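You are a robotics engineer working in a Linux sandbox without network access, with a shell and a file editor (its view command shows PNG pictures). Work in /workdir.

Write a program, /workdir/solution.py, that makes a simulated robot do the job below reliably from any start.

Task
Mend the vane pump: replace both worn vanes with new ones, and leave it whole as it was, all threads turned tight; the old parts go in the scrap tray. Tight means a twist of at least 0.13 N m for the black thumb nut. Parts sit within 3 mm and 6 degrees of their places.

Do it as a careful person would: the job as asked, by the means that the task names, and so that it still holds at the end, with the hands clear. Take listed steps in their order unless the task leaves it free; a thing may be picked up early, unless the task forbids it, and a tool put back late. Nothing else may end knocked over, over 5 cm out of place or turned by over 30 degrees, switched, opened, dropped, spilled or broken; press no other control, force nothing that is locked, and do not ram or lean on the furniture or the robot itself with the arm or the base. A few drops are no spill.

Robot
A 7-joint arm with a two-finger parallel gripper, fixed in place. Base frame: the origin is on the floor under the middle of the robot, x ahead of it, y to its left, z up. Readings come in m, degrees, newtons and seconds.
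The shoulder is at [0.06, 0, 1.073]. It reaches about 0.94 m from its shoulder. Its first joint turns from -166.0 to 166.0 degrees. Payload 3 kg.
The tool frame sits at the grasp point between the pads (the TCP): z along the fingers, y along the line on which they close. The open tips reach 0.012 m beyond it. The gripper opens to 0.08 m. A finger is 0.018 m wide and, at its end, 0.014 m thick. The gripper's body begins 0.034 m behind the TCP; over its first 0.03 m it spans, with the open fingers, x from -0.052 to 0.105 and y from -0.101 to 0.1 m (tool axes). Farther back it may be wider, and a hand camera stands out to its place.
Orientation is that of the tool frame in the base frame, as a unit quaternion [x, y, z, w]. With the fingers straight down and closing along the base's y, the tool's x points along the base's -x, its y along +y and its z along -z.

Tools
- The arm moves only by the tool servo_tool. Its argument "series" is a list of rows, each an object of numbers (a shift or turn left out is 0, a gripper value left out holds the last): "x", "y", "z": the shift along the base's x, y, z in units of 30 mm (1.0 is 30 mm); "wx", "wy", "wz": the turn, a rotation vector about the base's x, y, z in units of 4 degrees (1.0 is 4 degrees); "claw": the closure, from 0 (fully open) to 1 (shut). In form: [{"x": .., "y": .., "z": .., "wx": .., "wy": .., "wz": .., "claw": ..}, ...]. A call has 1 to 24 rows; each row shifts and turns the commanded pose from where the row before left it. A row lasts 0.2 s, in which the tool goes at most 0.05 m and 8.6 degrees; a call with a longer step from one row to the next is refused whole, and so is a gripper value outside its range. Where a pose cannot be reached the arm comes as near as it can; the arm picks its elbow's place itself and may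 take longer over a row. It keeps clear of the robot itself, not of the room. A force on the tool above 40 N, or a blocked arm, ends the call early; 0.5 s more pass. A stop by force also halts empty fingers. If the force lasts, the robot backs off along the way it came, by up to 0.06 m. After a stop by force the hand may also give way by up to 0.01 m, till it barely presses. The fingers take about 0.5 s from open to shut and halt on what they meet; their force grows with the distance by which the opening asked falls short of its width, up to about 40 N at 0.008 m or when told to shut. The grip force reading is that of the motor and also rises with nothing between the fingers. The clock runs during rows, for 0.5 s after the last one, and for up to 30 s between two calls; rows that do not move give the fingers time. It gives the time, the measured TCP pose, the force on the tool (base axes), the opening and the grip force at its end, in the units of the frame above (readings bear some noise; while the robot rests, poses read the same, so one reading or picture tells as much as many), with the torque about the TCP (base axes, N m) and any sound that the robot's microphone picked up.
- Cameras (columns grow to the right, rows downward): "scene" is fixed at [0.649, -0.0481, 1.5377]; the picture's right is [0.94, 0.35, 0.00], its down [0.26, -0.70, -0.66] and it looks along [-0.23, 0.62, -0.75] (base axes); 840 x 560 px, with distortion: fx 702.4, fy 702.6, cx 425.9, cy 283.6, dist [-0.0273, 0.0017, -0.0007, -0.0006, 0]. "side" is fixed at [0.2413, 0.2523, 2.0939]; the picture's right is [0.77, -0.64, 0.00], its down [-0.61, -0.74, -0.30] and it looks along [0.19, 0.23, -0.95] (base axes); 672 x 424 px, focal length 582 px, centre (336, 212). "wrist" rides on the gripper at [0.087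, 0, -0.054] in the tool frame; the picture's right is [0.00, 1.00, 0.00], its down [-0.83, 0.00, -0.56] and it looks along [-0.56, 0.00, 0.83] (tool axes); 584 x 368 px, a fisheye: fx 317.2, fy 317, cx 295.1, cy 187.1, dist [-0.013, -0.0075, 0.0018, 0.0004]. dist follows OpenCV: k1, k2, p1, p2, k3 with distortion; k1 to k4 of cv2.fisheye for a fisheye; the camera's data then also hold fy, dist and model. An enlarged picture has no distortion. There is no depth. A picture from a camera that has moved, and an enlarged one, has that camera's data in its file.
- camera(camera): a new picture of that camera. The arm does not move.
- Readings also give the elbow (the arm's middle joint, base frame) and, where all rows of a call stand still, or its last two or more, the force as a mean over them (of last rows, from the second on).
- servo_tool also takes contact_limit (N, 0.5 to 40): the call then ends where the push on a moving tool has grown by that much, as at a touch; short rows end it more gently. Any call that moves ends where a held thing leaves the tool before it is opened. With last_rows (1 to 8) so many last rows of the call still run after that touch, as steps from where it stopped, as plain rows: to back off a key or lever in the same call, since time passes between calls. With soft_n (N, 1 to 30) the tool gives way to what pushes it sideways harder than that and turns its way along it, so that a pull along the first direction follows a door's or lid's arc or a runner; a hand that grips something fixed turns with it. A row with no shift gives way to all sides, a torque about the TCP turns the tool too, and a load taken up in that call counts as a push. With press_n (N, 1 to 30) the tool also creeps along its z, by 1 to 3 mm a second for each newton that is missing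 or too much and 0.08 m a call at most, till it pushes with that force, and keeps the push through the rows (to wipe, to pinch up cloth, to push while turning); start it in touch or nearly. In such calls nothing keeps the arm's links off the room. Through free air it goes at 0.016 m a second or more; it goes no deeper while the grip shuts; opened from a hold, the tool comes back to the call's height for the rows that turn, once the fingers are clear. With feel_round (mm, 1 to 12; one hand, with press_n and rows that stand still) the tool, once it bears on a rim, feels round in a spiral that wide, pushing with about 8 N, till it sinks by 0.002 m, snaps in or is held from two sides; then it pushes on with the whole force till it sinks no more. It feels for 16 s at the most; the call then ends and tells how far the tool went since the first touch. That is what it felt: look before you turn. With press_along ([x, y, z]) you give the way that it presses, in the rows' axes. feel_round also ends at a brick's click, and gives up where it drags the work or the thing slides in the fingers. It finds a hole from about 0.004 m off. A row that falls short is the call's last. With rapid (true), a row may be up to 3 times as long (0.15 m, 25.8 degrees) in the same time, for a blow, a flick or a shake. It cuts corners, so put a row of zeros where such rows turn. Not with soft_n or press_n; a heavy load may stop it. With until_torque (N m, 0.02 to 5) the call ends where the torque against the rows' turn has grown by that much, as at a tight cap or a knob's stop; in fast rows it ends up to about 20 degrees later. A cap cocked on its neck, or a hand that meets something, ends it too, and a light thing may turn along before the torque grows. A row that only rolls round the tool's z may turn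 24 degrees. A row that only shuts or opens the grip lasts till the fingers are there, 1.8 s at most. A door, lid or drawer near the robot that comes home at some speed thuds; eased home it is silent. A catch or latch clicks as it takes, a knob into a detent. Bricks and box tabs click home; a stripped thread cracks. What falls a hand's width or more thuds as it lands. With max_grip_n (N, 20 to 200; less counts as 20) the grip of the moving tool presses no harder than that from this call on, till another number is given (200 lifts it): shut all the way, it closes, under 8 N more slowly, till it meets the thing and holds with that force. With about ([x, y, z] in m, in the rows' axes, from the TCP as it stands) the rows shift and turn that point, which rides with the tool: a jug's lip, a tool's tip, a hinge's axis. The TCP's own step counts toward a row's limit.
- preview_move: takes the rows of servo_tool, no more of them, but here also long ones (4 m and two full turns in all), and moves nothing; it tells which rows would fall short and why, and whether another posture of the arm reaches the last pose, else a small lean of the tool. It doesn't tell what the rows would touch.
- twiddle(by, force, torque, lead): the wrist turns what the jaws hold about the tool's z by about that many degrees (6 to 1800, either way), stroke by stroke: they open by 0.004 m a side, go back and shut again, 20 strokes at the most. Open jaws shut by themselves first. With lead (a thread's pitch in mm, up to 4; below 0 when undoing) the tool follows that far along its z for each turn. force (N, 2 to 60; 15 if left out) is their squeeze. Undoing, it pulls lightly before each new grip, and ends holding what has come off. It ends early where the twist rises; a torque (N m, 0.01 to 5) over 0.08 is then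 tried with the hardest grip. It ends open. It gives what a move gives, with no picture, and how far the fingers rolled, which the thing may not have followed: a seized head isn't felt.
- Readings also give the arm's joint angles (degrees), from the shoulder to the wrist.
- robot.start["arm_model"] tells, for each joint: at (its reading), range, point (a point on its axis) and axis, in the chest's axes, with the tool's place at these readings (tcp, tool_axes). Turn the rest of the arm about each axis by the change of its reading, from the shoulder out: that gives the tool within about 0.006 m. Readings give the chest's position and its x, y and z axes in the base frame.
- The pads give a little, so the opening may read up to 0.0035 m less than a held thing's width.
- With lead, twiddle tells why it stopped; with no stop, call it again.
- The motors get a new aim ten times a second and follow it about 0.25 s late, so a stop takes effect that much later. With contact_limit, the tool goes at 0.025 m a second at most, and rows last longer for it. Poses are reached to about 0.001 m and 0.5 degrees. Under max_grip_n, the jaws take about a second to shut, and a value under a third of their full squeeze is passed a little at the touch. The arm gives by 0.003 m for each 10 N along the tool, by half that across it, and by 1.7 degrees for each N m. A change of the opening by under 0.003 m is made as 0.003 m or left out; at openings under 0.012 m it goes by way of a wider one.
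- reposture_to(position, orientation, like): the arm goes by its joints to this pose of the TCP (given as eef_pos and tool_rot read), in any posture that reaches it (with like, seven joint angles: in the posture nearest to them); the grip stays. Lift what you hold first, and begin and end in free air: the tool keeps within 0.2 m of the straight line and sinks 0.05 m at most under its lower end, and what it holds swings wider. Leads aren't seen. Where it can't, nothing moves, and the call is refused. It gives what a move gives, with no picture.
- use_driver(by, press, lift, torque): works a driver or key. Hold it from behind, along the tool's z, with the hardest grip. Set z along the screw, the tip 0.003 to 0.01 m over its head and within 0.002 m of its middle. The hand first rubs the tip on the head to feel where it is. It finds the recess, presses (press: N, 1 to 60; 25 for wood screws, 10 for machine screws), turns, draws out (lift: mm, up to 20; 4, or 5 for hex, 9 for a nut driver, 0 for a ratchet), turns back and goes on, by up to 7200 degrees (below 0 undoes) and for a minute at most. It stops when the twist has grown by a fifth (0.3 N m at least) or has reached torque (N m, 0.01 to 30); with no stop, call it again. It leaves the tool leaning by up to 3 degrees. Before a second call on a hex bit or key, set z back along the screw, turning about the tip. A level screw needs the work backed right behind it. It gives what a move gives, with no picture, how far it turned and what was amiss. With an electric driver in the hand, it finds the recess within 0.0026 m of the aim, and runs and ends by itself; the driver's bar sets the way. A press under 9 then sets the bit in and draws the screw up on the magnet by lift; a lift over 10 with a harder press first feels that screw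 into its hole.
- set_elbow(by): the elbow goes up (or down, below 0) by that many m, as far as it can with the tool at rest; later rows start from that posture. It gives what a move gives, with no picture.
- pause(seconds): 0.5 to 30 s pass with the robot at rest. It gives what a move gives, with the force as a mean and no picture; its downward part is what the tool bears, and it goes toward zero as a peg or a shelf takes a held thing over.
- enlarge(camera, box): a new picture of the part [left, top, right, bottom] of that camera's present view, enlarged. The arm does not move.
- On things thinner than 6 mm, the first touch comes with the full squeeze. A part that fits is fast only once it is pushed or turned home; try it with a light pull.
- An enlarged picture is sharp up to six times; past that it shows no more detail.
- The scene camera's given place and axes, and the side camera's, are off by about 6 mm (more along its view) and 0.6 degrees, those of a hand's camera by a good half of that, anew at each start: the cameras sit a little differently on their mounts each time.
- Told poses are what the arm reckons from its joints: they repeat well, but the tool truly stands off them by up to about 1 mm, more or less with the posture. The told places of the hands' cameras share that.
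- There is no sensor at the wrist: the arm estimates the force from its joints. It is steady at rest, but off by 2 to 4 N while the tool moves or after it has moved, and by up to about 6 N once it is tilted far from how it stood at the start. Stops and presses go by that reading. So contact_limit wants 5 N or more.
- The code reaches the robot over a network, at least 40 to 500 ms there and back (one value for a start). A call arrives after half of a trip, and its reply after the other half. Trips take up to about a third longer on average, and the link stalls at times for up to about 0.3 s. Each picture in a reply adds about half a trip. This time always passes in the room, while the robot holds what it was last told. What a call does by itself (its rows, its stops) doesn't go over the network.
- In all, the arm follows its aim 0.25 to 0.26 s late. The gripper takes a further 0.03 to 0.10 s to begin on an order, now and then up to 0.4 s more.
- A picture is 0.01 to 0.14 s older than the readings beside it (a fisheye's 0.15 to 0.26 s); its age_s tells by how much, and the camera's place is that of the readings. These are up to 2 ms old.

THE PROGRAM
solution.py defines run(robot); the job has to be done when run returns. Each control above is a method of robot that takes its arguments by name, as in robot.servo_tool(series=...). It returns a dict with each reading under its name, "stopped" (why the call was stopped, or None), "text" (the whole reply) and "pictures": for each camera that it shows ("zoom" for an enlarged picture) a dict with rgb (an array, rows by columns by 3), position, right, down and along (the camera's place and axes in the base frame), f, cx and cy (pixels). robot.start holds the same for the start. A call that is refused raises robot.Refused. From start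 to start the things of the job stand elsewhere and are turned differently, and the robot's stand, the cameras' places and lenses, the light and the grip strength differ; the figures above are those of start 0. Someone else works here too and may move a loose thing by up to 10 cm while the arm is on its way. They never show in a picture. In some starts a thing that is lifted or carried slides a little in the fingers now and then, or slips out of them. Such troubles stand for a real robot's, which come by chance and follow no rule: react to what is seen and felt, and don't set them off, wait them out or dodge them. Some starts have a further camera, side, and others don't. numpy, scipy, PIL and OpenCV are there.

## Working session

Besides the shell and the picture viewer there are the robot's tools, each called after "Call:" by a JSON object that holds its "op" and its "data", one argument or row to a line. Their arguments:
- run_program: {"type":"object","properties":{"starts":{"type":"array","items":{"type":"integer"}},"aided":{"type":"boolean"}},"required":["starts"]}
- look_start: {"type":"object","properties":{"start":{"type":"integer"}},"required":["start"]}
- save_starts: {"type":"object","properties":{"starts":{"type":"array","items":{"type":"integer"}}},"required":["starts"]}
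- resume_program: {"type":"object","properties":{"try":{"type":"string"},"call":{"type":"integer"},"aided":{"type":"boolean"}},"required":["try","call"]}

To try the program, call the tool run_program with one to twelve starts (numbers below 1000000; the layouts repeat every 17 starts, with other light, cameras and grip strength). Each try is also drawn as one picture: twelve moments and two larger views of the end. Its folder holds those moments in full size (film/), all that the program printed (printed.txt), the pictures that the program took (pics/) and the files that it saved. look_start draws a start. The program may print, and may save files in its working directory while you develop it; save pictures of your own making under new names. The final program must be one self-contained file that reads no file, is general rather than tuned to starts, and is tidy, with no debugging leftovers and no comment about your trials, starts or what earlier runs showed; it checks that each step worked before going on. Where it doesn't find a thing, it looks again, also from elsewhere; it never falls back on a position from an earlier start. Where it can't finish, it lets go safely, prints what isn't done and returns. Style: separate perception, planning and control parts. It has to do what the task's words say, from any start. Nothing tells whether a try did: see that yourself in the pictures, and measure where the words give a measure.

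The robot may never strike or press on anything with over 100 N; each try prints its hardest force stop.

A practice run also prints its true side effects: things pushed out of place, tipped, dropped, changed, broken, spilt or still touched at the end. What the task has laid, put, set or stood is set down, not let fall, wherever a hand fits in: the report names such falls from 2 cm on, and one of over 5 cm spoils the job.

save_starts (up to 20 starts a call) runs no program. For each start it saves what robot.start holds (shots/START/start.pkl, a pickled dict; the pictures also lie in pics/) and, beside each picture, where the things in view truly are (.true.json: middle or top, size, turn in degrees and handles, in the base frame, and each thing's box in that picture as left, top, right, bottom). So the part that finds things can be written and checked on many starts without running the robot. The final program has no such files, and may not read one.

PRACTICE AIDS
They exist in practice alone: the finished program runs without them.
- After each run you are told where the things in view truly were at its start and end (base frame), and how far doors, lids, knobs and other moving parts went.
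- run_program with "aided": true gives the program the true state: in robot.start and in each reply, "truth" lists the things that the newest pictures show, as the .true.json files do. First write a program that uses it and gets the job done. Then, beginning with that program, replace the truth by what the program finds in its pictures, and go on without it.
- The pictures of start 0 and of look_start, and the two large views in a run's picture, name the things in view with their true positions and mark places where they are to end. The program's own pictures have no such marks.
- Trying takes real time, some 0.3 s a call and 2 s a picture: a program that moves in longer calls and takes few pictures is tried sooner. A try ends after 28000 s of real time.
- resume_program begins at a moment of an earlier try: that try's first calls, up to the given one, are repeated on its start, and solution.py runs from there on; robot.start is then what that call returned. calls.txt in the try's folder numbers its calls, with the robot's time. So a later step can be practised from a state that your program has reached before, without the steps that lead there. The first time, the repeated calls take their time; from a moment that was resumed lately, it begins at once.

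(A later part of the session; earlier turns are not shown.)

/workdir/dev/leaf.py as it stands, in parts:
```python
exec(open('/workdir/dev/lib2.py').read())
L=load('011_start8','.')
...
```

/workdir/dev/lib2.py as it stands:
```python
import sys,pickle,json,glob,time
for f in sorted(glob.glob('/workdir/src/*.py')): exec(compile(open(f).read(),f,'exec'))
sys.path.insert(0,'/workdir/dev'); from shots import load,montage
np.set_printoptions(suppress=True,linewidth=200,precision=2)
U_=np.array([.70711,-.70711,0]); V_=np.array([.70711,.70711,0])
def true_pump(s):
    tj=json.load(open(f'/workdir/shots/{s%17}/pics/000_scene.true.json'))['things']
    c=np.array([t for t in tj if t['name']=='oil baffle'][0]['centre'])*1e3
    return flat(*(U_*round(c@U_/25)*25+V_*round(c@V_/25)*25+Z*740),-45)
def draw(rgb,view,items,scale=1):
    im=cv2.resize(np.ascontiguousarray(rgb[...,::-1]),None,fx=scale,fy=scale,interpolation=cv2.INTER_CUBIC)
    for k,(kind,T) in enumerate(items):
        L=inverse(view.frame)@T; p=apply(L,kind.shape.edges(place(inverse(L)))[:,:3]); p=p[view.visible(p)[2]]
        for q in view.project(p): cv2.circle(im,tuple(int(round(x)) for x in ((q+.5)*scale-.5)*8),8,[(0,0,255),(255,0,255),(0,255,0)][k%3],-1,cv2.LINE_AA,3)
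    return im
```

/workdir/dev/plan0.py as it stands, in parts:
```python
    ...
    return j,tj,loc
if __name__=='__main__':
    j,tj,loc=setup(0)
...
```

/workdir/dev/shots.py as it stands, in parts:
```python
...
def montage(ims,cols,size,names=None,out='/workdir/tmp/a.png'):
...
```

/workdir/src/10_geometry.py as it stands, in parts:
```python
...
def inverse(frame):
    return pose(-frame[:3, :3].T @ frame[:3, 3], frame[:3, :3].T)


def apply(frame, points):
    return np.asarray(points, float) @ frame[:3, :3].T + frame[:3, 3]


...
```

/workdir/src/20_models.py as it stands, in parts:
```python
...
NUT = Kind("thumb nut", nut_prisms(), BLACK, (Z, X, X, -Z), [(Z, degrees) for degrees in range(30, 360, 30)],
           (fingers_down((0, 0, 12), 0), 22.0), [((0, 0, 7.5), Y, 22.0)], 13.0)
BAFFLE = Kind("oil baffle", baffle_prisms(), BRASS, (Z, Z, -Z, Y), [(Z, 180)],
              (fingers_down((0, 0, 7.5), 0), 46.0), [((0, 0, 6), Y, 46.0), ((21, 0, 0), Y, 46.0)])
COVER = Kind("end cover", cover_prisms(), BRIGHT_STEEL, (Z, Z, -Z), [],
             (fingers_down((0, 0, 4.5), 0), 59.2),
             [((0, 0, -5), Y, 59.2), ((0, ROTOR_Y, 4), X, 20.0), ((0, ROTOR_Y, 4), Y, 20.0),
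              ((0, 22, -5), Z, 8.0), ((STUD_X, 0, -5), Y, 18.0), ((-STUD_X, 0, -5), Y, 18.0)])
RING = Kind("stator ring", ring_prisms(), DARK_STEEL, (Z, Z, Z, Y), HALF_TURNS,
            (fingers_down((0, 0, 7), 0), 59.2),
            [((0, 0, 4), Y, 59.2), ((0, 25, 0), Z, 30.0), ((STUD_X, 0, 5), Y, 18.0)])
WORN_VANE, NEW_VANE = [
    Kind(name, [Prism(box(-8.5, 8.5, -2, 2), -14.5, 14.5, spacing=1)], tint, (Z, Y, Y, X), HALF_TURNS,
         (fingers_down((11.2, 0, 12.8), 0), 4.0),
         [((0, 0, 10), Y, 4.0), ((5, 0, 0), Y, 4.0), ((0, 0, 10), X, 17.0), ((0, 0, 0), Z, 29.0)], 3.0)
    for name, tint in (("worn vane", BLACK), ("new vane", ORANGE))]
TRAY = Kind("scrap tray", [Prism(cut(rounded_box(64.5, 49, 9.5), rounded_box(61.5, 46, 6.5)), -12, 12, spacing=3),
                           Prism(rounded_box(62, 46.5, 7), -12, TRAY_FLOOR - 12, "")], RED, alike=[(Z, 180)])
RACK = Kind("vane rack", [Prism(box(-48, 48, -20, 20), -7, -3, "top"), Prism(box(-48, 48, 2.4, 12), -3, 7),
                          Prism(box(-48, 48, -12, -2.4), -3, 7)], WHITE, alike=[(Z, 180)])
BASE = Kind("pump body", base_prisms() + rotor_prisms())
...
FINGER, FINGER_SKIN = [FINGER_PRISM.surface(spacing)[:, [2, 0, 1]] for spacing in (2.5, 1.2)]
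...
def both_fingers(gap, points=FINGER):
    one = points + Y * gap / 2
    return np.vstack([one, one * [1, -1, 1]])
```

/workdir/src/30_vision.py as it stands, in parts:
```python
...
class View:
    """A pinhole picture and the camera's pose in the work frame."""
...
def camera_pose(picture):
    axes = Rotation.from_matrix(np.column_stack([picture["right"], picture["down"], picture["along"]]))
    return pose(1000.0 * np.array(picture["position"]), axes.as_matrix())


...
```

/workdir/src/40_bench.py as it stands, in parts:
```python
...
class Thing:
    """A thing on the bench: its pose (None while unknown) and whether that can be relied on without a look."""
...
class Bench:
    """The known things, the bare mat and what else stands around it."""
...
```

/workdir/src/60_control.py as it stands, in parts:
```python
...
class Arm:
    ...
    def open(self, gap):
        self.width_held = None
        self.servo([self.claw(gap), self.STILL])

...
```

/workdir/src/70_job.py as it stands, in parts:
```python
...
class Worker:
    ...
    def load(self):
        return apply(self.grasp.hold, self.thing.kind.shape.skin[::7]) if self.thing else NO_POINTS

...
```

Call:
{"op": "run_program", "data": {
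  "starts": [39,40,44,45,46,47,48,49,50,34,43,36],
  "aided": true
}}

```text
start 39: the program ran to its end; ended at 659 s after 250 calls; force stops 0; side effects: none; picture: runs/014_start39/film.png
truly, at the start (base frame, m): stator ring middle [0.336, 0.477, 0.771], turned -45.0 degrees; end cover middle [0.336, 0.477, 0.795], turned -45.0 degrees; oil baffle middle [0.336, 0.477, 0.801], turned -45.0 degrees; new vane middle [0.579, 0.333, 0.759], turned -45.0 degrees; new vane middle [0.616, 0.296, 0.759], turned -45.0 degrees; black thumb nut middle [0.306, 0.507, 0.808], turned -45.0 degrees; black thumb nut middle [0.366, 0.448, 0.808], turned -45.0 degrees; scrap tray top [0.136, 0.635, 0.744], turned -77.0 degrees; scrap tray middle [0.136, 0.635, 0.752], turned -77.0 degrees; vane pump leaflet middle [0.515, 0.629, 0.873], turned -60.0 degrees
truly, at the end (base frame, m): stator ring middle [0.336, 0.477, 0.771], turned -45.0 degrees; end cover middle [0.336, 0.478, 0.795], turned -45.0 degrees; oil baffle middle [0.35, 0.362, 0.752], turned 45.0 degrees; new vane middle [0.579, 0.333, 0.759], turned -45.0 degrees; new vane middle [0.616, 0.296, 0.759], turned -45.0 degrees; black thumb nut middle [0.167, 0.498, 0.752], turned 72.0 degrees; black thumb nut middle [0.25, 0.624, 0.752], turned 80.0 degrees; scrap tray top [0.136, 0.635, 0.744], turned -77.0 degrees; vane pump leaflet middle [0.515, 0.629, 0.873], turned -60.0 degrees; scrap tray middle [0.136, 0.635, 0.752], turned -77.0 degrees
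Trouble in the step 'take the oil baffle off': the oil baffle cannot be taken as it lies.
Trouble in the step 'take the oil baffle off': the oil baffle cannot be taken as it lies.
Not done: take the oil baffle off; take the end cover off; take the stator ring off; put a worn vane in the sc

start 40: the program ran to its end; ended at 953 s after 387 calls; force stops 0; side effects: none; picture: runs/014_start40/film.png
truly, at the start (base frame, m): stator ring middle [0.513, 0.371, 0.771], turned -45.0 degrees; end cover middle [0.513, 0.371, 0.795], turned -45.0 degrees; oil baffle middle [0.513, 0.371, 0.801], turned -45.0 degrees; new vane middle [0.756, 0.227, 0.759], turned -45.0 degrees; new vane middle [0.793, 0.19, 0.759], turned -45.0 degrees; black thumb nut middle [0.483, 0.401, 0.808], turned -45.0 degrees; black thumb nut middle [0.542, 0.342, 0.808], turned -45.0 degrees; scrap tray top [0.288, 0.527, 0.744], turned -70.0 degrees; scrap tray middle [0.288, 0.527, 0.752], turned -70.0 degrees
truly, at the end (base frame, m): stator ring middle [0.407, 0.598, 0.755], turned -45.0 degrees; end cover middle [0.683, 0.337, 0.749], turned -45.0 degrees; oil baffle middle [0.639, 0.166, 0.747], turned -45.0 degrees; new vane middle [0.451, 0.432, 0.746], turned -93.0 degrees; new vane middle [0.516, 0.352, 0.771], turned 135.0 degrees; black thumb nut middle [0.57, 0.209, 0.752], turned 83.0 degrees; black thumb nut middle [0.456, 0.534, 0.752], turned 79.0 degrees; worn vane middle [0.298, 0.51, 0.759], turned -45.0 degrees; worn vane middle [0.282, 0.548, 0.759], turned -45.0 degrees; scrap tray top [0.288, 0.527, 0.744], turned -70.0 degrees; vane pump leaflet middle [0.69, 0.618, 0.873], turned -47.0 degrees; scrap tray middle [0.288, 0.527,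 0.752], turned -70.0 degrees
Trouble in the step 'put a new vane in the rotor': the new vane cannot be taken as it lies.
Trouble in the step 'put a new vane in the rotor': the new vane cannot be taken as it lies.
Not done: put a new vane in the rotor; put the stator ring back; put the end cover back; put the oil baffle ba

start 44: the program ran to its end; ended at 1803 s after 725 calls; force stops 0; side effects: none; picture: runs/014_start44/film.png
truly, at the start (base frame, m): stator ring middle [0.513, 0.513, 0.771], turned -45.0 degrees; end cover middle [0.513, 0.513, 0.795], turned -45.0 degrees; oil baffle middle [0.513, 0.513, 0.801], turned -45.0 degrees; new vane middle [0.756, 0.369, 0.759], turned -45.0 degrees; new vane middle [0.793, 0.332, 0.759], turned -45.0 degrees; black thumb nut middle [0.483, 0.542, 0.808], turned -45.0 degrees; black thumb nut middle [0.542, 0.483, 0.808], turned -45.0 degrees; scrap tray top [0.384, 0.694, 0.744], turned -61.0 degrees
truly, at the end (base frame, m): stator ring middle [0.513, 0.513, 0.771], turned -45.0 degrees; end cover middle [0.513, 0.513, 0.795], turned -45.0 degrees; oil baffle middle [0.513, 0.513, 0.801], turned -45.0 degrees; new vane middle [0.496, 0.514, 0.771], turned -45.0 degrees; new vane middle [0.514, 0.496, 0.771], turned -45.0 degrees; black thumb nut middle [0.483, 0.542, 0.808], turned 5.0 degrees; black thumb nut middle [0.542, 0.483, 0.808], turned 111.0 degrees; worn vane middle [0.375, 0.713, 0.753], turned 76.0 degrees; worn vane middle [0.395, 0.677, 0.753], turned 76.0 degrees; scrap tray top [0.384, 0.694, 0.744], turned -61.0 degrees; scrap tray middle [0.384, 0.694, 0.752], turned -61.0 degrees; vane pump leaflet middle [0.652, 0.785, 0.873], turned -42.0 degrees
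A thumb nut takes 0.21 N m.
A thumb nut takes 0.23 N m.
The pump is mended.

start 45: the program ran to its end; ended at 1474 s after 637 calls; force stops 0; side effects: none; picture: runs/014_start45/film.png
truly, at the start (base frame, m): stator ring middle [0.477, 0.477, 0.771], turned -45.0 degrees; end cover middle [0.477, 0.477, 0.795], turned -45.0 degrees; oil baffle middle [0.477, 0.477, 0.801], turned -45.0 degrees; new vane middle [0.721, 0.333, 0.759], turned -45.0 degrees; new vane middle [0.757, 0.296, 0.759], turned -45.0 degrees; black thumb nut middle [0.448, 0.507, 0.808], turned -45.0 degrees; black thumb nut middle [0.507, 0.448, 0.808], turned -45.0 degrees; scrap tray top [0.275, 0.663, 0.744], turned -33.0 degrees; scrap tray middle [0.275, 0.663, 0.752], turned -33.0 degrees
truly, at the end (base frame, m): stator ring middle [0.477, 0.477, 0.771], turned -45.0 degrees; end cover middle [0.478, 0.477, 0.795], turned -45.0 degrees; oil baffle middle [0.477, 0.478, 0.801], turned -45.0 degrees; new vane middle [0.478, 0.46, 0.771], turned -45.0 degrees; new vane middle [0.46, 0.478, 0.771], turned -45.0 degrees; black thumb nut middle [0.448, 0.507, 0.808], turned 47.0 degrees; black thumb nut middle [0.507, 0.448, 0.808], turned 35.0 degrees; worn vane middle [0.255, 0.677, 0.759], turned -45.0 degrees; worn vane middle [0.292, 0.653, 0.759], turned -45.0 degrees; scrap tray top [0.275, 0.663, 0.744], turned -33.0 degrees; vane pump leaflet middle [0.622, 0.716, 0.873], turned -43.0 degrees; scrap tray middle [0.275, 0.663, 0.752], turned -33.0 degrees
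A thumb nut takes 0.15 N m.
A thumb nut takes 0.16 N m.
The pump is mended.

start 46: the program ran to its end; ended at 1582 s after 664 calls; force stops 0; side effects: none; picture: runs/014_start46/film.png
truly, at the start (base frame, m): stator ring middle [0.371, 0.513, 0.771], turned -45.0 degrees; end cover middle [0.371, 0.513, 0.795], turned -45.0 degrees; oil baffle middle [0.371, 0.513, 0.801], turned -45.0 degrees; new vane middle [0.614, 0.368, 0.759], turned -45.0 degrees; new vane middle [0.651, 0.332, 0.759], turned -45.0 degrees; black thumb nut middle [0.342, 0.542, 0.808], turned -45.0 degrees; black thumb nut middle [0.401, 0.483, 0.808], turned -45.0 degrees; scrap tray top [0.188, 0.678, 0.744], turned -24.0 degrees
truly, at the end (base frame, m): stator ring middle [0.371, 0.513, 0.771], turned -45.0 degrees; end cover middle [0.371, 0.512, 0.795], turned -45.0 degrees; oil baffle middle [0.371, 0.512, 0.801], turned -45.0 degrees; new vane middle [0.372, 0.495, 0.771], turned -45.0 degrees; new vane middle [0.354, 0.514, 0.771], turned -45.0 degrees; black thumb nut middle [0.342, 0.542, 0.808], turned 127.0 degrees; black thumb nut middle [0.401, 0.483, 0.808], turned 155.0 degrees; worn vane middle [0.169, 0.686, 0.759], turned -45.0 degrees; worn vane middle [0.206, 0.668, 0.759], turned -45.0 degrees; scrap tray top [0.188, 0.678, 0.744], turned -24.0 degrees; scrap tray middle [0.188, 0.678, 0.752], turned -24.0 degrees; vane pump leaflet middle [0.473, 0.817, 0.873], turned -39.0 degrees
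A thumb nut takes 0.24 N m.
A thumb nut takes 0.20 N m.
The pump is mended.

start 47: the program ran to its end; ended at 1090 s after 432 calls; force stops 0; side effects: none; picture: runs/014_start47/film.png
truly, at the start (base frame, m): stator ring middle [0.513, 0.513, 0.771], turned -45.0 degrees; end cover middle [0.513, 0.513, 0.795], turned -45.0 degrees; oil baffle middle [0.513, 0.513, 0.801], turned -45.0 degrees; new vane middle [0.756, 0.369, 0.759], turned -45.0 degrees; new vane middle [0.793, 0.332, 0.759], turned -45.0 degrees; black thumb nut middle [0.483, 0.542, 0.808], turned -45.0 degrees; black thumb nut middle [0.542, 0.483, 0.808], turned -45.0 degrees; scrap tray top [0.311, 0.638, 0.744], turned -82.0 degrees
truly, at the end (base frame, m): stator ring middle [0.64, 0.308, 0.755], turned -45.0 degrees; end cover middle [0.484, 0.336, 0.749], turned -45.0 degrees; oil baffle middle [0.381, 0.482, 0.763], turned -40.0 degrees; new vane middle [0.756, 0.369, 0.759], turned -45.0 degrees; new vane middle [0.793, 0.332, 0.759], turned -45.0 degrees; black thumb nut middle [0.625, 0.5, 0.75], turned -51.0 degrees; black thumb nut middle [0.569, 0.35, 0.752], turned 87.0 degrees; worn vane middle [0.499, 0.576, 0.754], turned -17.0 degrees; worn vane middle [0.314, 0.617, 0.759], turned -45.0 degrees; scrap tray top [0.311, 0.638, 0.744], turned -82.0 degrees; scrap tray middle [0.311, 0.638, 0.752], turned -82.0 degrees; vane pump leaflet middle [0.634, 0.838, 0.873], turned -44.0 degrees
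Trouble in the step 'put a worn vane in the scrap tray': the worn vane cannot be taken as it lies.
Trouble in the step 'put a worn vane in the scrap tray': the worn vane cannot be taken as it lies.
Not done: put a worn vane in the scrap tray; put a new vane in the rotor; put a new vane in the rotor; put the

start 48: the program ran to its end; ended at 1171 s after 480 calls; force stops 1, the hardest at 40 N; side effects: none; picture: runs/014_start48/film.png
truly, at the start (base frame, m): stator ring middle [0.407, 0.407, 0.771], turned -45.0 degrees; end cover middle [0.407, 0.407, 0.795], turned -45.0 degrees; oil baffle middle [0.407, 0.407, 0.801], turned -45.0 degrees; new vane middle [0.65, 0.262, 0.759], turned -45.0 degrees; new vane middle [0.687, 0.226, 0.759], turned -45.0 degrees; black thumb nut middle [0.377, 0.436, 0.808], turned -45.0 degrees; black thumb nut middle [0.436, 0.377, 0.808], turned -45.0 degrees; scrap tray top [0.219, 0.524, 0.744], turned -20.0 degrees; scrap tray middle [0.219, 0.524, 0.752], turned -20.0 degrees
truly, at the end (base frame, m): stator ring middle [0.674, 0.357, 0.755], turned -45.0 degrees; end cover middle [0.513, 0.223, 0.749], turned -16.0 degrees; oil baffle middle [0.575, 0.428, 0.747], turned -45.0 degrees; new vane middle [0.474, 0.452, 0.742], turned -1.0 degrees; new vane middle [0.423, 0.397, 0.758], turned 20.0 degrees; black thumb nut middle [0.32, 0.49, 0.752], turned 133.0 degrees; black thumb nut middle [0.364, 0.563, 0.752], turned -51.0 degrees; worn vane middle [0.236, 0.516, 0.759], turned -105.0 degrees; worn vane middle [0.214, 0.518, 0.753], turned 118.0 degrees; scrap tray top [0.219, 0.524, 0.744], turned -20.0 degrees; scrap tray middle [0.219, 0.524, 0.752], turned -20.0 degrees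; vane pump leaflet middle [0.503, 0.725, 0.873], turned -51.0 degrees
Trouble in the step 'put a new vane in the rotor': the new vane cannot be taken as it lies.
Trouble in the step 'put a new vane in the rotor': the new vane cannot be taken as it lies.
Not done: put a new vane in the rotor; put the stator ring back; put the end cover back; put the oil baffle ba

start 49: the program ran to its end; ended at 1738 s after 702 calls; force stops 0; side effects: none; picture: runs/014_start49/film.png
truly, at the start (base frame, m): stator ring middle [0.513, 0.371, 0.771], turned -45.0 degrees; end cover middle [0.513, 0.371, 0.795], turned -45.0 degrees; oil baffle middle [0.513, 0.371, 0.801], turned -45.0 degrees; new vane middle [0.756, 0.227, 0.759], turned -45.0 degrees; new vane middle [0.793, 0.19, 0.759], turned -45.0 degrees; black thumb nut middle [0.483, 0.401, 0.808], turned -45.0 degrees; black thumb nut middle [0.542, 0.342, 0.808], turned -45.0 degrees; scrap tray top [0.292, 0.503, 0.744], turned -29.0 degrees
truly, at the end (base frame, m): stator ring middle [0.513, 0.371, 0.771], turned -45.0 degrees; end cover middle [0.513, 0.371, 0.795], turned -45.0 degrees; oil baffle middle [0.513, 0.372, 0.801], turned -45.0 degrees; new vane middle [0.514, 0.354, 0.771], turned -45.0 degrees; new vane middle [0.496, 0.372, 0.771], turned -45.0 degrees; black thumb nut middle [0.483, 0.401, 0.808], turned 41.0 degrees; black thumb nut middle [0.542, 0.342, 0.808], turned 143.0 degrees; worn vane middle [0.308, 0.492, 0.759], turned -45.0 degrees; worn vane middle [0.274, 0.511, 0.753], turned -97.0 degrees; scrap tray top [0.292, 0.503, 0.744], turned -29.0 degrees; vane pump leaflet middle [0.718, 0.522, 0.873], turned -62.0 degrees; scrap tray middle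 [0.292, 0.503, 0.752], turned -29.0 degrees
A thumb nut takes 0.14 N m.
A thumb nut takes 0.27 N m.
The pump is mended.

start 50: the program ran to its end; ended at 1002 s after 400 calls; force stops 0; side effects: vp worn was dropped, not set down; picture: runs/014_start50/film.png
truly, at the start (base frame, m): stator ring middle [0.442, 0.442, 0.771], turned -45.0 degrees; end cover middle [0.442, 0.442, 0.795], turned -45.0 degrees; oil baffle middle [0.442, 0.442, 0.801], turned -45.0 degrees; new vane middle [0.685, 0.298, 0.759], turned -45.0 degrees; new vane middle [0.722, 0.261, 0.759], turned -45.0 degrees; black thumb nut middle [0.412, 0.472, 0.808], turned -45.0 degrees; black thumb nut middle [0.472, 0.412, 0.808], turned -45.0 degrees; scrap tray top [0.313, 0.564, 0.744], turned -49.0 degrees
truly, at the end (base frame, m): stator ring middle [0.61, 0.407, 0.755], turned -105.0 degrees; end cover middle [0.201, 0.49, 0.749], turned -45.0 degrees; oil baffle middle [0.569, 0.236, 0.747], turned -45.0 degrees; new vane middle [0.685, 0.298, 0.759], turned -45.0 degrees; new vane middle [0.722, 0.261, 0.759], turned -45.0 degrees; black thumb nut middle [0.271, 0.45, 0.752], turned 90.0 degrees; black thumb nut middle [0.498, 0.279, 0.752], turned 83.0 degrees; worn vane middle [0.389, 0.516, 0.742], turned 157.0 degrees; worn vane middle [0.325, 0.547, 0.759], turned -44.0 degrees; scrap tray top [0.313, 0.564, 0.744], turned -49.0 degrees; vane pump leaflet middle [0.622, 0.601, 0.873], turned -30.0 degrees; scrap tray middle [0.313, 0.564, 0.752], turned -49.0 degrees
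Trouble in the step 'put a worn vane in the scrap tray': the worn vane cannot be taken as it lies.
Trouble in the step 'put a worn vane in the scrap tray': the worn vane cannot be taken as it lies.
Not done: put a worn vane in the scrap tray; put a new vane in the rotor; put a new vane in the rotor; put the

start 34: the program ran to its end; ended at 1138 s after 503 calls; force stops 0; side effects: none; picture: runs/014_start34/film.png
truly, at the start (base frame, m): stator ring middle [0.477, 0.548, 0.771], turned -45.0 degrees; end cover middle [0.477, 0.548, 0.795], turned -45.0 degrees; oil baffle middle [0.477, 0.548, 0.801], turned -45.0 degrees; new vane middle [0.72, 0.404, 0.759], turned -45.0 degrees; new vane middle [0.757, 0.367, 0.759], turned -45.0 degrees; black thumb nut middle [0.447, 0.578, 0.808], turned -45.0 degrees; black thumb nut middle [0.507, 0.518, 0.808], turned -45.0 degrees; scrap tray top [0.322, 0.787, 0.744], turned -13.0 degrees
truly, at the end (base frame, m): stator ring middle [0.477, 0.548, 0.771], turned -45.0 degrees; end cover middle [0.477, 0.548, 0.795], turned -45.0 degrees; oil baffle middle [0.477, 0.549, 0.801], turned -45.0 degrees; new vane middle [0.478, 0.531, 0.771], turned -45.0 degrees; new vane middle [0.46, 0.549, 0.771], turned -45.0 degrees; black thumb nut middle [0.447, 0.578, 0.808], turned -13.0 degrees; black thumb nut middle [0.507, 0.518, 0.808], turned 116.0 degrees; worn vane middle [0.346, 0.787, 0.759], turned 46.0 degrees; worn vane middle [0.302, 0.796, 0.759], turned -105.0 degrees; scrap tray top [0.322, 0.787, 0.744], turned -13.0 degrees; vane pump leaflet middle [0.627, 0.842, 0.873], turned -44.0 degrees; scrap tray middle [0.322, 0.787, 0.752], turned -13.0 degrees
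A thumb nut takes 0.12 N m.
A thumb nut takes 0.29 N m.
The pump is mended.

start 43: the program ran to its end; ended at 1660 s after 608 calls; force stops 1, the hardest at 40 N; side effects: none; picture: runs/014_start43/film.png
truly, at the start (base frame, m): stator ring middle [0.407, 0.407, 0.771], turned -45.0 degrees; end cover middle [0.407, 0.407, 0.795], turned -45.0 degrees; oil baffle middle [0.407, 0.407, 0.801], turned -45.0 degrees; new vane middle [0.65, 0.262, 0.759], turned -45.0 degrees; new vane middle [0.687, 0.226, 0.759], turned -45.0 degrees; black thumb nut middle [0.377, 0.436, 0.808], turned -45.0 degrees; black thumb nut middle [0.436, 0.377, 0.808], turned -45.0 degrees; scrap tray top [0.243, 0.698, 0.744], turned -62.0 degrees
truly, at the end (base frame, m): stator ring middle [0.406, 0.406, 0.771], turned -45.0 degrees; end cover middle [0.406, 0.406, 0.795], turned -45.0 degrees; oil baffle middle [0.407, 0.407, 0.801], turned 135.0 degrees; new vane middle [0.407, 0.389, 0.771], turned 135.0 degrees; black thumb nut middle [0.377, 0.436, 0.808], turned 81.0 degrees; black thumb nut middle [0.436, 0.377, 0.808], turned -10.0 degrees; worn vane middle [0.253, 0.682, 0.759], turned -45.0 degrees; worn vane middle [0.235, 0.716, 0.759], turned -45.0 degrees; scrap tray top [0.243, 0.698, 0.744], turned -62.0 degrees; vane pump leaflet middle [0.574, 0.674, 0.873], turned -50.0 degrees; scrap tray middle [0.243, 0.698, 0.752], turned -62.0 degrees
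A thumb nut takes 0.27 N m.
A thumb nut takes 0.20 N m.
The pump is mended.

start 36: the program ran to its end; ended at 692 s after 270 calls; force stops 0; side effects: none; picture: runs/014_start36/film.png
truly, at the start (base frame, m): stator ring middle [0.548, 0.477, 0.771], turned -45.0 degrees; end cover middle [0.548, 0.477, 0.795], turned -45.0 degrees; oil baffle middle [0.548, 0.477, 0.801], turned -45.0 degrees; new vane middle [0.791, 0.333, 0.759], turned -45.0 degrees; new vane middle [0.828, 0.296, 0.759], turned -45.0 degrees; black thumb nut middle [0.518, 0.507, 0.808], turned -45.0 degrees; black thumb nut middle [0.578, 0.448, 0.808], turned -45.0 degrees; scrap tray top [0.299, 0.649, 0.744], turned -25.0 degrees
truly, at the end (base frame, m): stator ring middle [0.548, 0.477, 0.771], turned -45.0 degrees; end cover middle [0.535, 0.377, 0.757], turned -53.0 degrees; oil baffle middle [0.371, 0.478, 0.747], turned -45.0 degrees; new vane middle [0.791, 0.333, 0.759], turned -45.0 degrees; new vane middle [0.828, 0.296, 0.759], turned -45.0 degrees; black thumb nut middle [0.604, 0.287, 0.752], turned 82.0 degrees; black thumb nut middle [0.612, 0.334, 0.752], turned 80.0 degrees; worn vane middle [0.531, 0.478, 0.771], turned -45.0 degrees; worn vane middle [0.549, 0.46, 0.771], turned -45.0 degrees; scrap tray top [0.299, 0.649, 0.744], turned -25.0 degrees; vane pump leaflet middle [0.751, 0.649, 0.873], turned -59.0 degrees; scrap tray middle [0.299, 0.649, 0.752], turned -25.0 degrees
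Trouble in the step 'take the end cover off': the end cover cannot be taken as it lies.
Trouble in the step 'take the end cover off': the end cover cannot be taken as it lies.
Not done: take the end cover off; take the stator ring off; put a worn vane in the scrap tray; put a worn vane
```

```bash
cd /workdir; for s in 39 40 47 48 50 36; do echo "== $s"; grep -v '^    ' runs/014_start$s/log.txt | grep -B7 -A3 -m1 "cannot be taken" | cut -c1-190; grep -c "cannot be" runs/014_start$s/log.txt; done
```

```text
== 39
  SEARCH oil baffle r25 [([65.0, -54.0, 16.0], 0.87)] cpu 2.3 pic 14
  INSPECT oil baffle 0.87 [65.3, -53.6, 16.4] h=-137 z=[-0.01, -0.05, -1.0] TRUE err [-0.4, -0.2, 1.5] yaw 43 tilt 174 cpu 2.7 pic 14
  SLOW to_mat 4.2
  PICK oil baffle [82.6, -37.7, 27.9] h=-155 z=[-0.75, -0.41, -0.52] w=46.0 o=54.75 back=0.0 cost=4.5 fit=False
Trouble in the step 'take the oil baffle off': the fingers missed it.
  SEARCH oil baffle r25 [([91.0, -71.0, 12.0], 0.86)] cpu 2.1 pic 16
  INSPECT oil baffle 0.86 [91.3, -71.0, 12.0] h=90 z=[-0.21, 0.0, -0.98] TRUE err [-0.5, 0.1, 1.1] yaw 90 tilt 167 cpu 2.6 pic 16
Trouble in the step 'take the oil baffle off': the oil baffle cannot be taken as it lies.
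  INSPECT oil baffle 0.91 [91.6, -71.1, 12.5] h=90 z=[-0.26, -0.0, -0.97] TRUE err [-0.2, -0.0, 1.6] yaw 90 tilt 167 cpu 0.4 pic 18
Trouble in the step 'take the oil baffle off': the oil baffle cannot be taken as it lies.
  INSPECT oil baffle 0.86 [91.2, -71.1, 12.7] h=90 z=[-0.25, -0.01, -0.97] TRUE err [-0.6, -0.0, 1.8] yaw 90 tilt 167 cpu 0.4 pic 20
18
== 40
  SABOTAGE new vane row 10/13
Trouble in the step 'put a new vane in the rotor': it slipped out of the fingers.
  RELEASE [-13.7, -11.2, 81.5] h=0 z=[-0.0, -0.0, 1.0]
  SEARCH new vane r25 [([10.0, -14.0, 39.0], 0.59)] cpu 1.6 pic 44
  INSPECT new vane 0.59 [9.8, -14.2, 38.7] h=89 z=[-1.0, 0.03, -0.0] TRUE err [-5.4, -2.2, 7.9] yaw 180 tilt 0 cpu 2.0 pic 44
  SEARCH new vane r135 [([-87.0, -1.0, 7.0], 0.92)] cpu 1.9 pic 46
  INSPECT new vane 0.87 [-86.8, -0.3, 7.2] h=-50 z=[0.72, 0.68, 0.16] TRUE err [0.6, 1.0, 1.4] yaw -48 tilt 80 cpu 0.4 pic 48
Trouble in the step 'put a new vane in the rotor': the new vane cannot be taken as it lies.
  INSPECT new vane 0.88 [-87.3, -0.7, 6.9] h=-51 z=[0.72, 0.67, 0.17] TRUE err [0.1, 0.6, 1.1] yaw -48 tilt 80 cpu 0.4 pic 50
Trouble in the step 'put a new vane in the rotor': the new vane cannot be taken as it lies.
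  INSPECT new vane 0.78 [-86.9, -0.9, 6.8] h=-51 z=[0.72, 0.67, 0.17] TRUE err [0.4, 0.5, 1.0] yaw -48 tilt 80 cpu 0.4 pic 52
16
== 47
Trouble in the step 'put a worn vane in the scrap tray': something is in the way of the fingers.
  SEARCH worn vane r25 [([-43.0, 24.0, 31.0], 0.51), ([-0.0, -10.0, 33.0], 0.42)] cpu 1.8 pic 48
  INSPECT worn vane 0.51 [-42.6, 23.7, 30.7] h=48 z=[0.29, -0.32, 0.9] TRUE err [10.3, -12.4, 16.9] yaw 28 tilt 71 cpu 2.2 pic 48
  SEARCH worn vane r135 [([-51.0, 38.0, 21.0], 0.58)] cpu 2.0 pic 50
  SEARCH worn vane r25 [([-54.0, 36.0, 14.0], 0.79), ([-43.0, 46.0, 24.0], 0.54)] cpu 1.9 pic 52
  INSPECT worn vane 0.79 [-54.0, 35.8, 14.1] h=28 z=[0.38, -0.86, 0.34] TRUE err [-1.1, -0.2, 0.4] yaw 28 tilt 71 cpu 2.4 pic 52
  INSPECT scrap tray 0.74 [-231.1, -53.1, 12.0] h=143 z=[-0.0, -0.0, 1.0] TRUE err [-1.1, -0.7, 0.3] yaw -37 tilt 0 cpu 0.4 pic 54
Trouble in the step 'put a worn vane in the scrap tray': the worn vane cannot be taken as it lies.
  INSPECT worn vane 0.71 [-54.2, 35.7, 14.1] h=28 z=[0.38, -0.86, 0.33] TRUE err [-1.3, -0.4, 0.3] yaw 28 tilt 71 cpu 0.4 pic 56
  INSPECT scrap tray 0.73 [-230.8, -52.6, 12.0] h=143 z=[0.0, -0.0, 1.0] TRUE err [-0.8, -0.2, 0.3] yaw -37 tilt 0 cpu 0.4 pic 58
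Trouble in the step 'put a worn vane in the scrap tray': the worn vane cannot be taken as it lies.
18
== 48
  RELEASE [0.9, 34.6, 34.1] h=-180 z=[0.0, -1.0, -0.0]
  SEARCH new vane r25 [([13.0, 11.0, 18.0], 0.87)] cpu 1.9 pic 74
  INSPECT new vane 0.87 [13.0, 11.2, 17.8] h=38 z=[0.62, -0.78, -0.0] TRUE err [-0.5, -1.4, -0.0] yaw 38 tilt 90 cpu 2.3 pic 74
  PICK new vane [5.5, 20.6, 31.6] h=-82 z=[0.1, -0.69, -0.72] w=17.0 o=44.5 back=0.0 cost=3.4 fit=False
Trouble in the step 'put a new vane in the rotor': the fingers missed it.
  SEARCH new vane r25 [([19.0, 5.0, 19.0], 0.9)] cpu 1.7 pic 76
  INSPECT new vane 0.90 [18.7, 5.1, 18.6] h=65 z=[0.91, -0.42, -0.0] TRUE err [0.2, -1.1, 0.7] yaw 65 tilt 90 cpu 2.1 pic 76
Trouble in the step 'put a new vane in the rotor': the new vane cannot be taken as it lies.
  INSPECT new vane 0.81 [18.8, 5.4, 17.6] h=65 z=[0.91, -0.42, 0.0] TRUE err [0.3, -0.8, -0.3] yaw 65 tilt 90 cpu 0.4 pic 78
Trouble in the step 'put a new vane in the rotor': the new vane cannot be taken as it lies.
  INSPECT new vane 0.82 [18.5, 5.3, 18.6] h=65 z=[0.91, -0.42, 0.0] TRUE err [-0.0, -0.9, 0.7] yaw 65 tilt 90 cpu 0.4 pic 80
13
== 50
  PUT [-208.0, -3.2, 31.3] h=0 z=[0.0, 0.0, -1.0] thing [-196.4, -3.2, 18.0] h=0 z=[0.0, 0.0, 1.0]
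  SABOTAGE worn vane row 3/14
Trouble in the step 'put a worn vane in the scrap tray': it slipped out of the fingers.
  RELEASE [-82.1, -7.6, 92.4] h=-0 z=[0.0, -0.0, 1.0]
  SEARCH worn vane r25 [([-90.0, 15.0, 2.0], 0.81)] cpu 1.8 pic 28
  INSPECT worn vane 0.81 [-89.7, 15.4, 2.0] h=22 z=[0.37, -0.93, -0.0] TRUE err [-0.8, -1.0, 0.1] yaw 202 tilt 90 cpu 2.2 pic 28
  INSPECT scrap tray 0.72 [-177.1, -4.4, 12.0] h=176 z=[0.0, -0.0, 1.0] TRUE err [-0.4, -1.2, 0.1] yaw -4 tilt 0 cpu 0.4 pic 30
Trouble in the step 'put a worn vane in the scrap tray': the worn vane cannot be taken as it lies.
  INSPECT worn vane 0.86 [-89.6, 15.5, 2.0] h=21 z=[0.36, -0.93, -0.0] TRUE err [-0.6, -1.0, 0.0] yaw 202 tilt 90 cpu 0.4 pic 32
  INSPECT scrap tray 0.74 [-177.3, -4.3, 12.0] h=176 z=[0.0, -0.0, 1.0] TRUE err [-0.6, -1.1, 0.1] yaw -4 tilt 0 cpu 0.4 pic 34
Trouble in the step 'put a worn vane in the scrap tray': the worn vane cannot be taken as it lies.
19
== 36
  INSPECT end cover 0.91 [62.7, -77.2, 6.9] h=-8 z=[0.04, 0.27, -0.96] TRUE err [0.5, 2.7, -10.1] yaw -8 tilt 15 cpu 2.7 pic 16
  INSPECT thumb nut 0.89 [124.2, -54.5, 12.0] h=0 z=[-0.0, -0.0, 1.0] TRUE err [-0.2, -0.2, -0.0] yaw 125 tilt 0 cpu 0.5 pic 18
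  PICK thumb nut [124.2, -54.5, 24.0] h=30 z=[0.0, 0.0, -1.0] w=22.0 o=42.0 back=0.0 cost=0.4 fit=True
  PUT [225.0, -55.0, 24.0] h=30 z=[0.0, 0.0, -1.0] thing [225.7, -54.6, 12.4] h=-0 z=[0.0, 0.0, 1.0]
  SABOTAGE thumb nut row 3/11
Trouble in the step 'take the end cover off': it slipped out of the fingers.
  RELEASE [175.5, -54.5, 43.9] h=-0 z=[0.0, 0.0, 1.0]
Trouble in the step 'take the end cover off': the end cover cannot be taken as it lies.
  INSPECT end cover 0.91 [62.7, -77.5, 7.0] h=-8 z=[0.04, 0.26, -0.96] TRUE err [0.5, 2.3, -10.0] yaw -8 tilt 15 cpu 0.5 pic 20
Trouble in the step 'take the end cover off': the end cover cannot be taken as it lies.
  INSPECT end cover 0.91 [62.9, -77.3, 6.8] h=-8 z=[0.04, 0.26, -0.96] TRUE err [0.7, 2.5, -10.2] yaw -8 tilt 15 cpu 0.4 pic 22
18
```

```bash
cd /workdir && cat > dev/case.py <<'E'
# case.py run:pic ... -> tmp/a.png : the pictures with the believed poses of the things drawn in
exec(open('/workdir/dev/lib2.py').read())
KINDS={k.name:k for k in (NUT,BAFFLE,COVER,RING,WORN_VANE,NEW_VANE,TRAY,RACK,BASE)}
def mk(e):
    v=View(e['pic'],inverse(e['origin'])@camera_pose(e['pic'])@e['error']); v.fingers=apply(e['tool'],both_fingers(e['gap'],FINGER_SKIN)); return v
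def bench_of(e):
    b=Bench(); b.things=[Thing(KINDS[n],T) for n,T in e['things']]; return b
if __name__=='__main__':
    ims=[];names=[]
    for a in sys.argv[3:]:
        run,k=a.split(':'); e=load(run,'.',[int(k)])[0]; v=mk(e); name=e['name'].replace('inspect ','').replace('find ','')
        ims.append(draw(e['pic']['rgb'],v,[(KINDS[n],T) for n,T in e['things'] if n==name and T is not None])); names.append(a)
    montage(ims,int(sys.argv[1]),int(sys.argv[2]),names)
E
python dev/case.py 4 420 014_start39:19 014_start39:20 014_start40:51 014_start47:55 014_start48:79 014_start50:31 014_start36:21 014_start36:22
```

```text
(no output)
```

View /workdir/tmp/a.png

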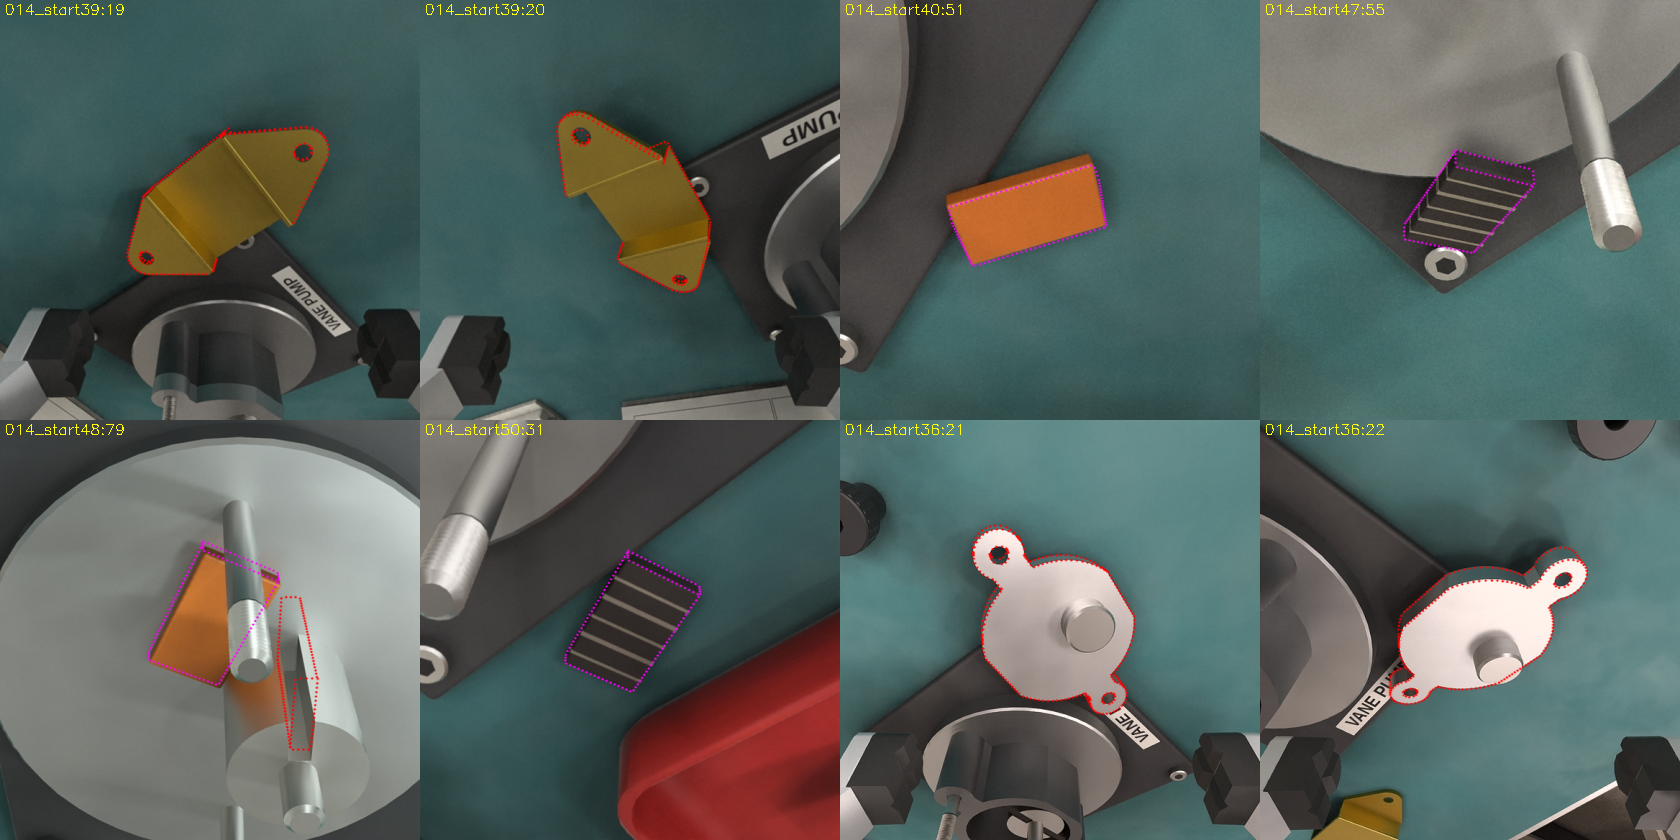

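```bash
cd /workdir && grep -v '^    ' runs/014_start48/log.txt | sed -n '/put a new vane/,$p' | head -75 | cut -c1-170; grep "passed its limit" runs/014_start4[38]/log.txt | cut -c1-260
```

```text
 STEP put a new vane in the rotor t=680.7 #280
  INSPECT new vane 0.87 [325.9, 69.3, 18.5] h=-0 z=[0.0, 0.0, 1.0] TRUE err [-0.4, -1.7, -0.3] yaw -0 tilt 0 cpu 0.4 pic 54
  PICK new vane [337.1, 69.2, 31.3] h=-0 z=[-0.0, -0.0, -1.0] w=4.0 o=24.0 back=0.0 cost=0.6 fit=True
  FEEL from [25.1, -12.3, 72.5] h=-0 z=[0.0, 0.0, -1.0]
  FEEL to [26.1, -10.2, 42.7] h=-0 z=[-0.0, 0.01, -1.0]
  RELEASE [15.1, -10.1, 30.5] h=-0 z=[0.0, -0.01, 1.0]
  INSPECT new vane 0.85 [15.0, -11.0, 30.8] h=-1 z=[0.0, -0.0, 1.0] TRUE err [0.1, -0.9, -0.1] yaw -0 tilt 0 cpu 0.4 pic 56
 STEP put a new vane in the rotor t=726.7 #300
  INSPECT new vane 0.83 [273.9, 69.3, 18.5] h=-0 z=[0.0, -0.0, 1.0] TRUE err [-0.8, -1.2, -0.4] yaw -0 tilt 0 cpu 0.4 pic 58
  PICK new vane [262.7, 69.3, 31.3] h=-0 z=[-0.0, 0.0, -1.0] w=4.0 o=24.0 back=0.0 cost=0.6 fit=True
  SABOTAGE new vane row 14/18
Trouble in the step 'put a new vane in the rotor': it slipped out of the fingers.
  RELEASE [-15.0, -11.5, 80.5] h=-0 z=[-0.0, -0.0, 1.0]
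  SEARCH new vane r25 [([7.0, -9.0, 40.0], 0.62)] cpu 1.7 pic 60
  INSPECT new vane 0.62 [7.2, -9.4, 40.1] h=-78 z=[1.0, 0.01, -0.06] TRUE err [-7.7, 0.6, 9.3] yaw -0 tilt 0 cpu 2.0 pic 60
  SLOW to_mat 10.5
  PICK new vane [7.4, -9.1, 49.7] h=-104 z=[-0.08, -0.08, -0.99] w=29.0 o=52.75 back=0.0 cost=1.6 fit=False
Trouble in the step 'put a new vane in the rotor': the fingers missed it.
  SEARCH new vane r25 [([11.0, -14.0, 35.0], 0.62)] cpu 1.6 pic 62
  INSPECT new vane 0.62 [10.8, -13.6, 35.4] h=2 z=[-0.0, -0.0, 1.0] TRUE err [-2.0, -4.3, 4.5] yaw -0 tilt 0 cpu 2.0 pic 62
  PICK new vane [21.9, -13.1, 48.2] h=-178 z=[0.0, 0.0, -1.0] w=4.0 o=24.0 back=0.0 cost=1.1 fit=True
  SABOTAGE new vane row 10/29
Trouble in the step 'put a new vane in the rotor': it slipped out of the fingers.
  RELEASE [-0.1, -23.3, 80.2] h=77 z=[0.0, 0.0, 1.0]
  SEARCH new vane r25 [([18.0, 2.0, 29.0], 0.53)] cpu 1.8 pic 64
  INSPECT new vane 0.53 [18.2, 2.3, 29.3] h=-158 z=[-0.1, -0.07, 0.99] TRUE err [4.7, -10.2, 11.4] yaw 38 tilt 90 cpu 2.1 pic 64
  SEARCH new vane r135 [([27.0, 99.0, 2.0], 0.79)] cpu 1.9 pic 66
  INSPECT new vane 0.88 [27.9, 99.5, 3.4] h=-166 z=[0.24, -0.97, -0.02] TRUE err [-0.0, -2.1, 1.5] yaw 14 tilt 90 cpu 0.4 pic 68
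  SLOW to_mat 8.9
  PICK new vane [28.1, 99.5, 14.9] h=44 z=[-0.04, -0.02, -1.0] w=29.0 o=56.5 back=0.0 cost=1.6 fit=False
Trouble in the step 'put a new vane in the rotor': something is in the way of the fingers.
  INSPECT new vane 0.87 [27.4, 99.6, 2.5] h=-166 z=[0.24, -0.97, -0.01] TRUE err [-0.5, -2.0, 0.7] yaw 14 tilt 90 cpu 0.4 pic 70
  SLOW to_mat 10.4
  PICK new vane [27.4, 99.6, 13.2] h=44 z=[-0.0, 0.01, -1.0] w=29.0 o=56.5 back=0.0 cost=1.7 fit=False
Trouble in the step 'put a new vane in the rotor': something is in the way of the fingers.
  INSPECT new vane 0.94 [27.8, 99.7, 2.0] h=-166 z=[0.25, -0.97, -0.0] TRUE err [-0.2, -1.9, 0.1] yaw 14 tilt 90 cpu 0.4 pic 72
  PICK new vane [25.2, 109.8, 13.8] h=-76 z=[0.03, -0.13, -0.99] w=17.0 o=37.0 back=0.0 cost=2.5 fit=False
  PUT [0.0, 44.4, 29.8] h=-90 z=[-0.0, -0.14, -0.99] thing [0.0, 34.5, 18.2] h=180 z=[-0.0, -1.0, -0.0]
  SABOTAGE new vane row 4/9
Trouble in the step 'put a new vane in the rotor': it slipped out of the fingers.
  RELEASE [0.9, 34.6, 34.1] h=-180 z=[0.0, -1.0, -0.0]
  SEARCH new vane r25 [([13.0, 11.0, 18.0], 0.87)] cpu 1.9 pic 74
  INSPECT new vane 0.87 [13.0, 11.2, 17.8] h=38 z=[0.62, -0.78, -0.0] TRUE err [-0.5, -1.4, -0.0] yaw 38 tilt 90 cpu 2.3 pic 74
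  PICK new vane [5.5, 20.6, 31.6] h=-82 z=[0.1, -0.69, -0.72] w=17.0 o=44.5 back=0.0 cost=3.4 fit=False
Trouble in the step 'put a new vane in the rotor': the fingers missed it.
  SEARCH new vane r25 [([19.0, 5.0, 19.0], 0.9)] cpu 1.7 pic 76
  INSPECT new vane 0.90 [18.7, 5.1, 18.6] h=65 z=[0.91, -0.42, -0.0] TRUE err [0.2, -1.1, 0.7] yaw 65 tilt 90 cpu 2.1 pic 76
Trouble in the step 'put a new vane in the rotor': the new vane cannot be taken as it lies.
  INSPECT new vane 0.81 [18.8, 5.4, 17.6] h=65 z=[0.91, -0.42, 0.0] TRUE err [0.3, -0.8, -0.3] yaw 65 tilt 90 cpu 0.4 pic 78
Trouble in the step 'put a new vane in the rotor': the new vane cannot be taken as it lies.
  INSPECT new vane 0.82 [18.5, 5.3, 18.6] h=65 z=[0.91, -0.42, 0.0] TRUE err [-0.0, -0.9, 0.7] yaw 65 tilt 90 cpu 0.4 pic 80
Trouble in the step 'put a new vane in the rotor': the new vane cannot be taken as it lies.
  INSPECT new vane 0.83 [18.7, 5.3, 17.5] h=65 z=[0.91, -0.42, -0.0] TRUE err [0.2, -0.9, -0.3] yaw 65 tilt 90 cpu 0.4 pic 82
Trouble in the step 'put a new vane in the rotor': the new vane cannot be taken as it lies.
  INSPECT new vane 0.81 [18.8, 5.1, 17.5] h=65 z=[0.9, -0.43, -0.0] TRUE err [0.3, -1.1, -0.3] yaw 65 tilt 90 cpu 0.4 pic 84
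Trouble in the step 'put a new vane in the rotor': the new vane cannot be taken as it lies.
  INSPECT new vane 0.77 [18.7, 5.1, 17.3] h=64 z=[0.9, -0.43, -0.0] TRUE err [0.2, -1.1, -0.6] yaw 65 tilt 90 cpu 0.4 pic 86
Trouble in the step 'put a new vane in the rotor': the new vane cannot be taken as it lies.
  INSPECT new vane 0.89 [18.6, 5.0, 18.3] h=65 z=[0.9, -0.43, -0.0] TRUE err [0.1, -1.1, 0.5] yaw 65 tilt 90 cpu 0.4 pic 88
Trouble in the step 'put a new vane in the rotor': the new vane cannot be taken as it lies.
  INSPECT new vane 0.88 [18.7, 5.0, 18.6] h=65 z=[0.9, -0.43, -0.0] TRUE err [0.2, -1.2, 0.7] yaw 65 tilt 90 cpu 0.4 pic 90
Trouble in the step 'put a new vane in the rotor': the new vane cannot be taken as it lies.
  INSPECT new vane 0.88 [18.8, 4.8, 18.3] h=65 z=[0.9, -0.43, -0.0] TRUE err [0.3, -1.4, 0.4] yaw 65 tilt 90 cpu 0.4 pic 92
Trouble in the step 'put a new vane in the rotor': the new vane cannot be taken as it lies.
  INSPECT new vane 0.88 [18.6, 5.1, 17.9] h=65 z=[0.9, -0.43, -0.0] TRUE err [0.1, -1.1, 0.0] yaw 65 tilt 90 cpu 0.4 pic 94
Trouble in the step 'put a new vane in the rotor': the new vane cannot be taken as it lies.
  INSPECT new vane 0.89 [18.8, 5.0, 18.6] h=65 z=[0.9, -0.43, 0.0] TRUE err [0.3, -1.2, 0.7] yaw 65 tilt 90 cpu 0.4 pic 96
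Trouble in the step 'put a new vane in the rotor': the new vane cannot be taken as it lies.
  INSPECT new vane 0.82 [18.7, 5.1, 18.3] h=65 z=[0.9, -0.43, -0.0] TRUE err [0.2, -1.1, 0.4] yaw 65 tilt 90 cpu 0.4 pic 98
Trouble in the step 'put a new vane in the rotor': the new vane cannot be taken as it lies.
  INSPECT new vane 0.86 [18.8, 4.7, 18.0] h=65 z=[0.9, -0.43, -0.0] TRUE err [0.3, -1.5, 0.2] yaw 65 tilt 90 cpu 0.4 pic 100
Trouble in the step 'put a new vane in the rotor': the new vane cannot be taken as it lies.
 STEP take the hand away t=1166.9 #479
Not done: put a new vane in the rotor; put the stator ring back; put the end cover back; put the oil baffle back; screw a thumb nut on tight; screw a thumb nut on tight; 
runs/014_start43/log.txt:    #377 servo_2 t=1104.1 [131.6, 116.1, 71.1] h=-30 z=[-0.74, 0.42, -0.53] F=[0.3, 0.9, 1.0] T=-0.19 gap=65.7 q=[8, 44, 20, 104, 66, 48, -136]  stopped in row 1: the force on the tool passed its limit at 40 N (the readings are from af
runs/014_start48/log.txt:    #386 servo_3 t=959.7 [5.2, 23.1, 34.8] h=-82 z=[0.1, -0.68, -0.73] F=[0.9, 0.4, 0.9] T=-0.1 gap=0.0 q=[53, 53, -4, 81, 0, 88, -4] {'max_grip_n': 30} stopped in row 1: the force on the tool passed its limit at 40 N (the readings are
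```

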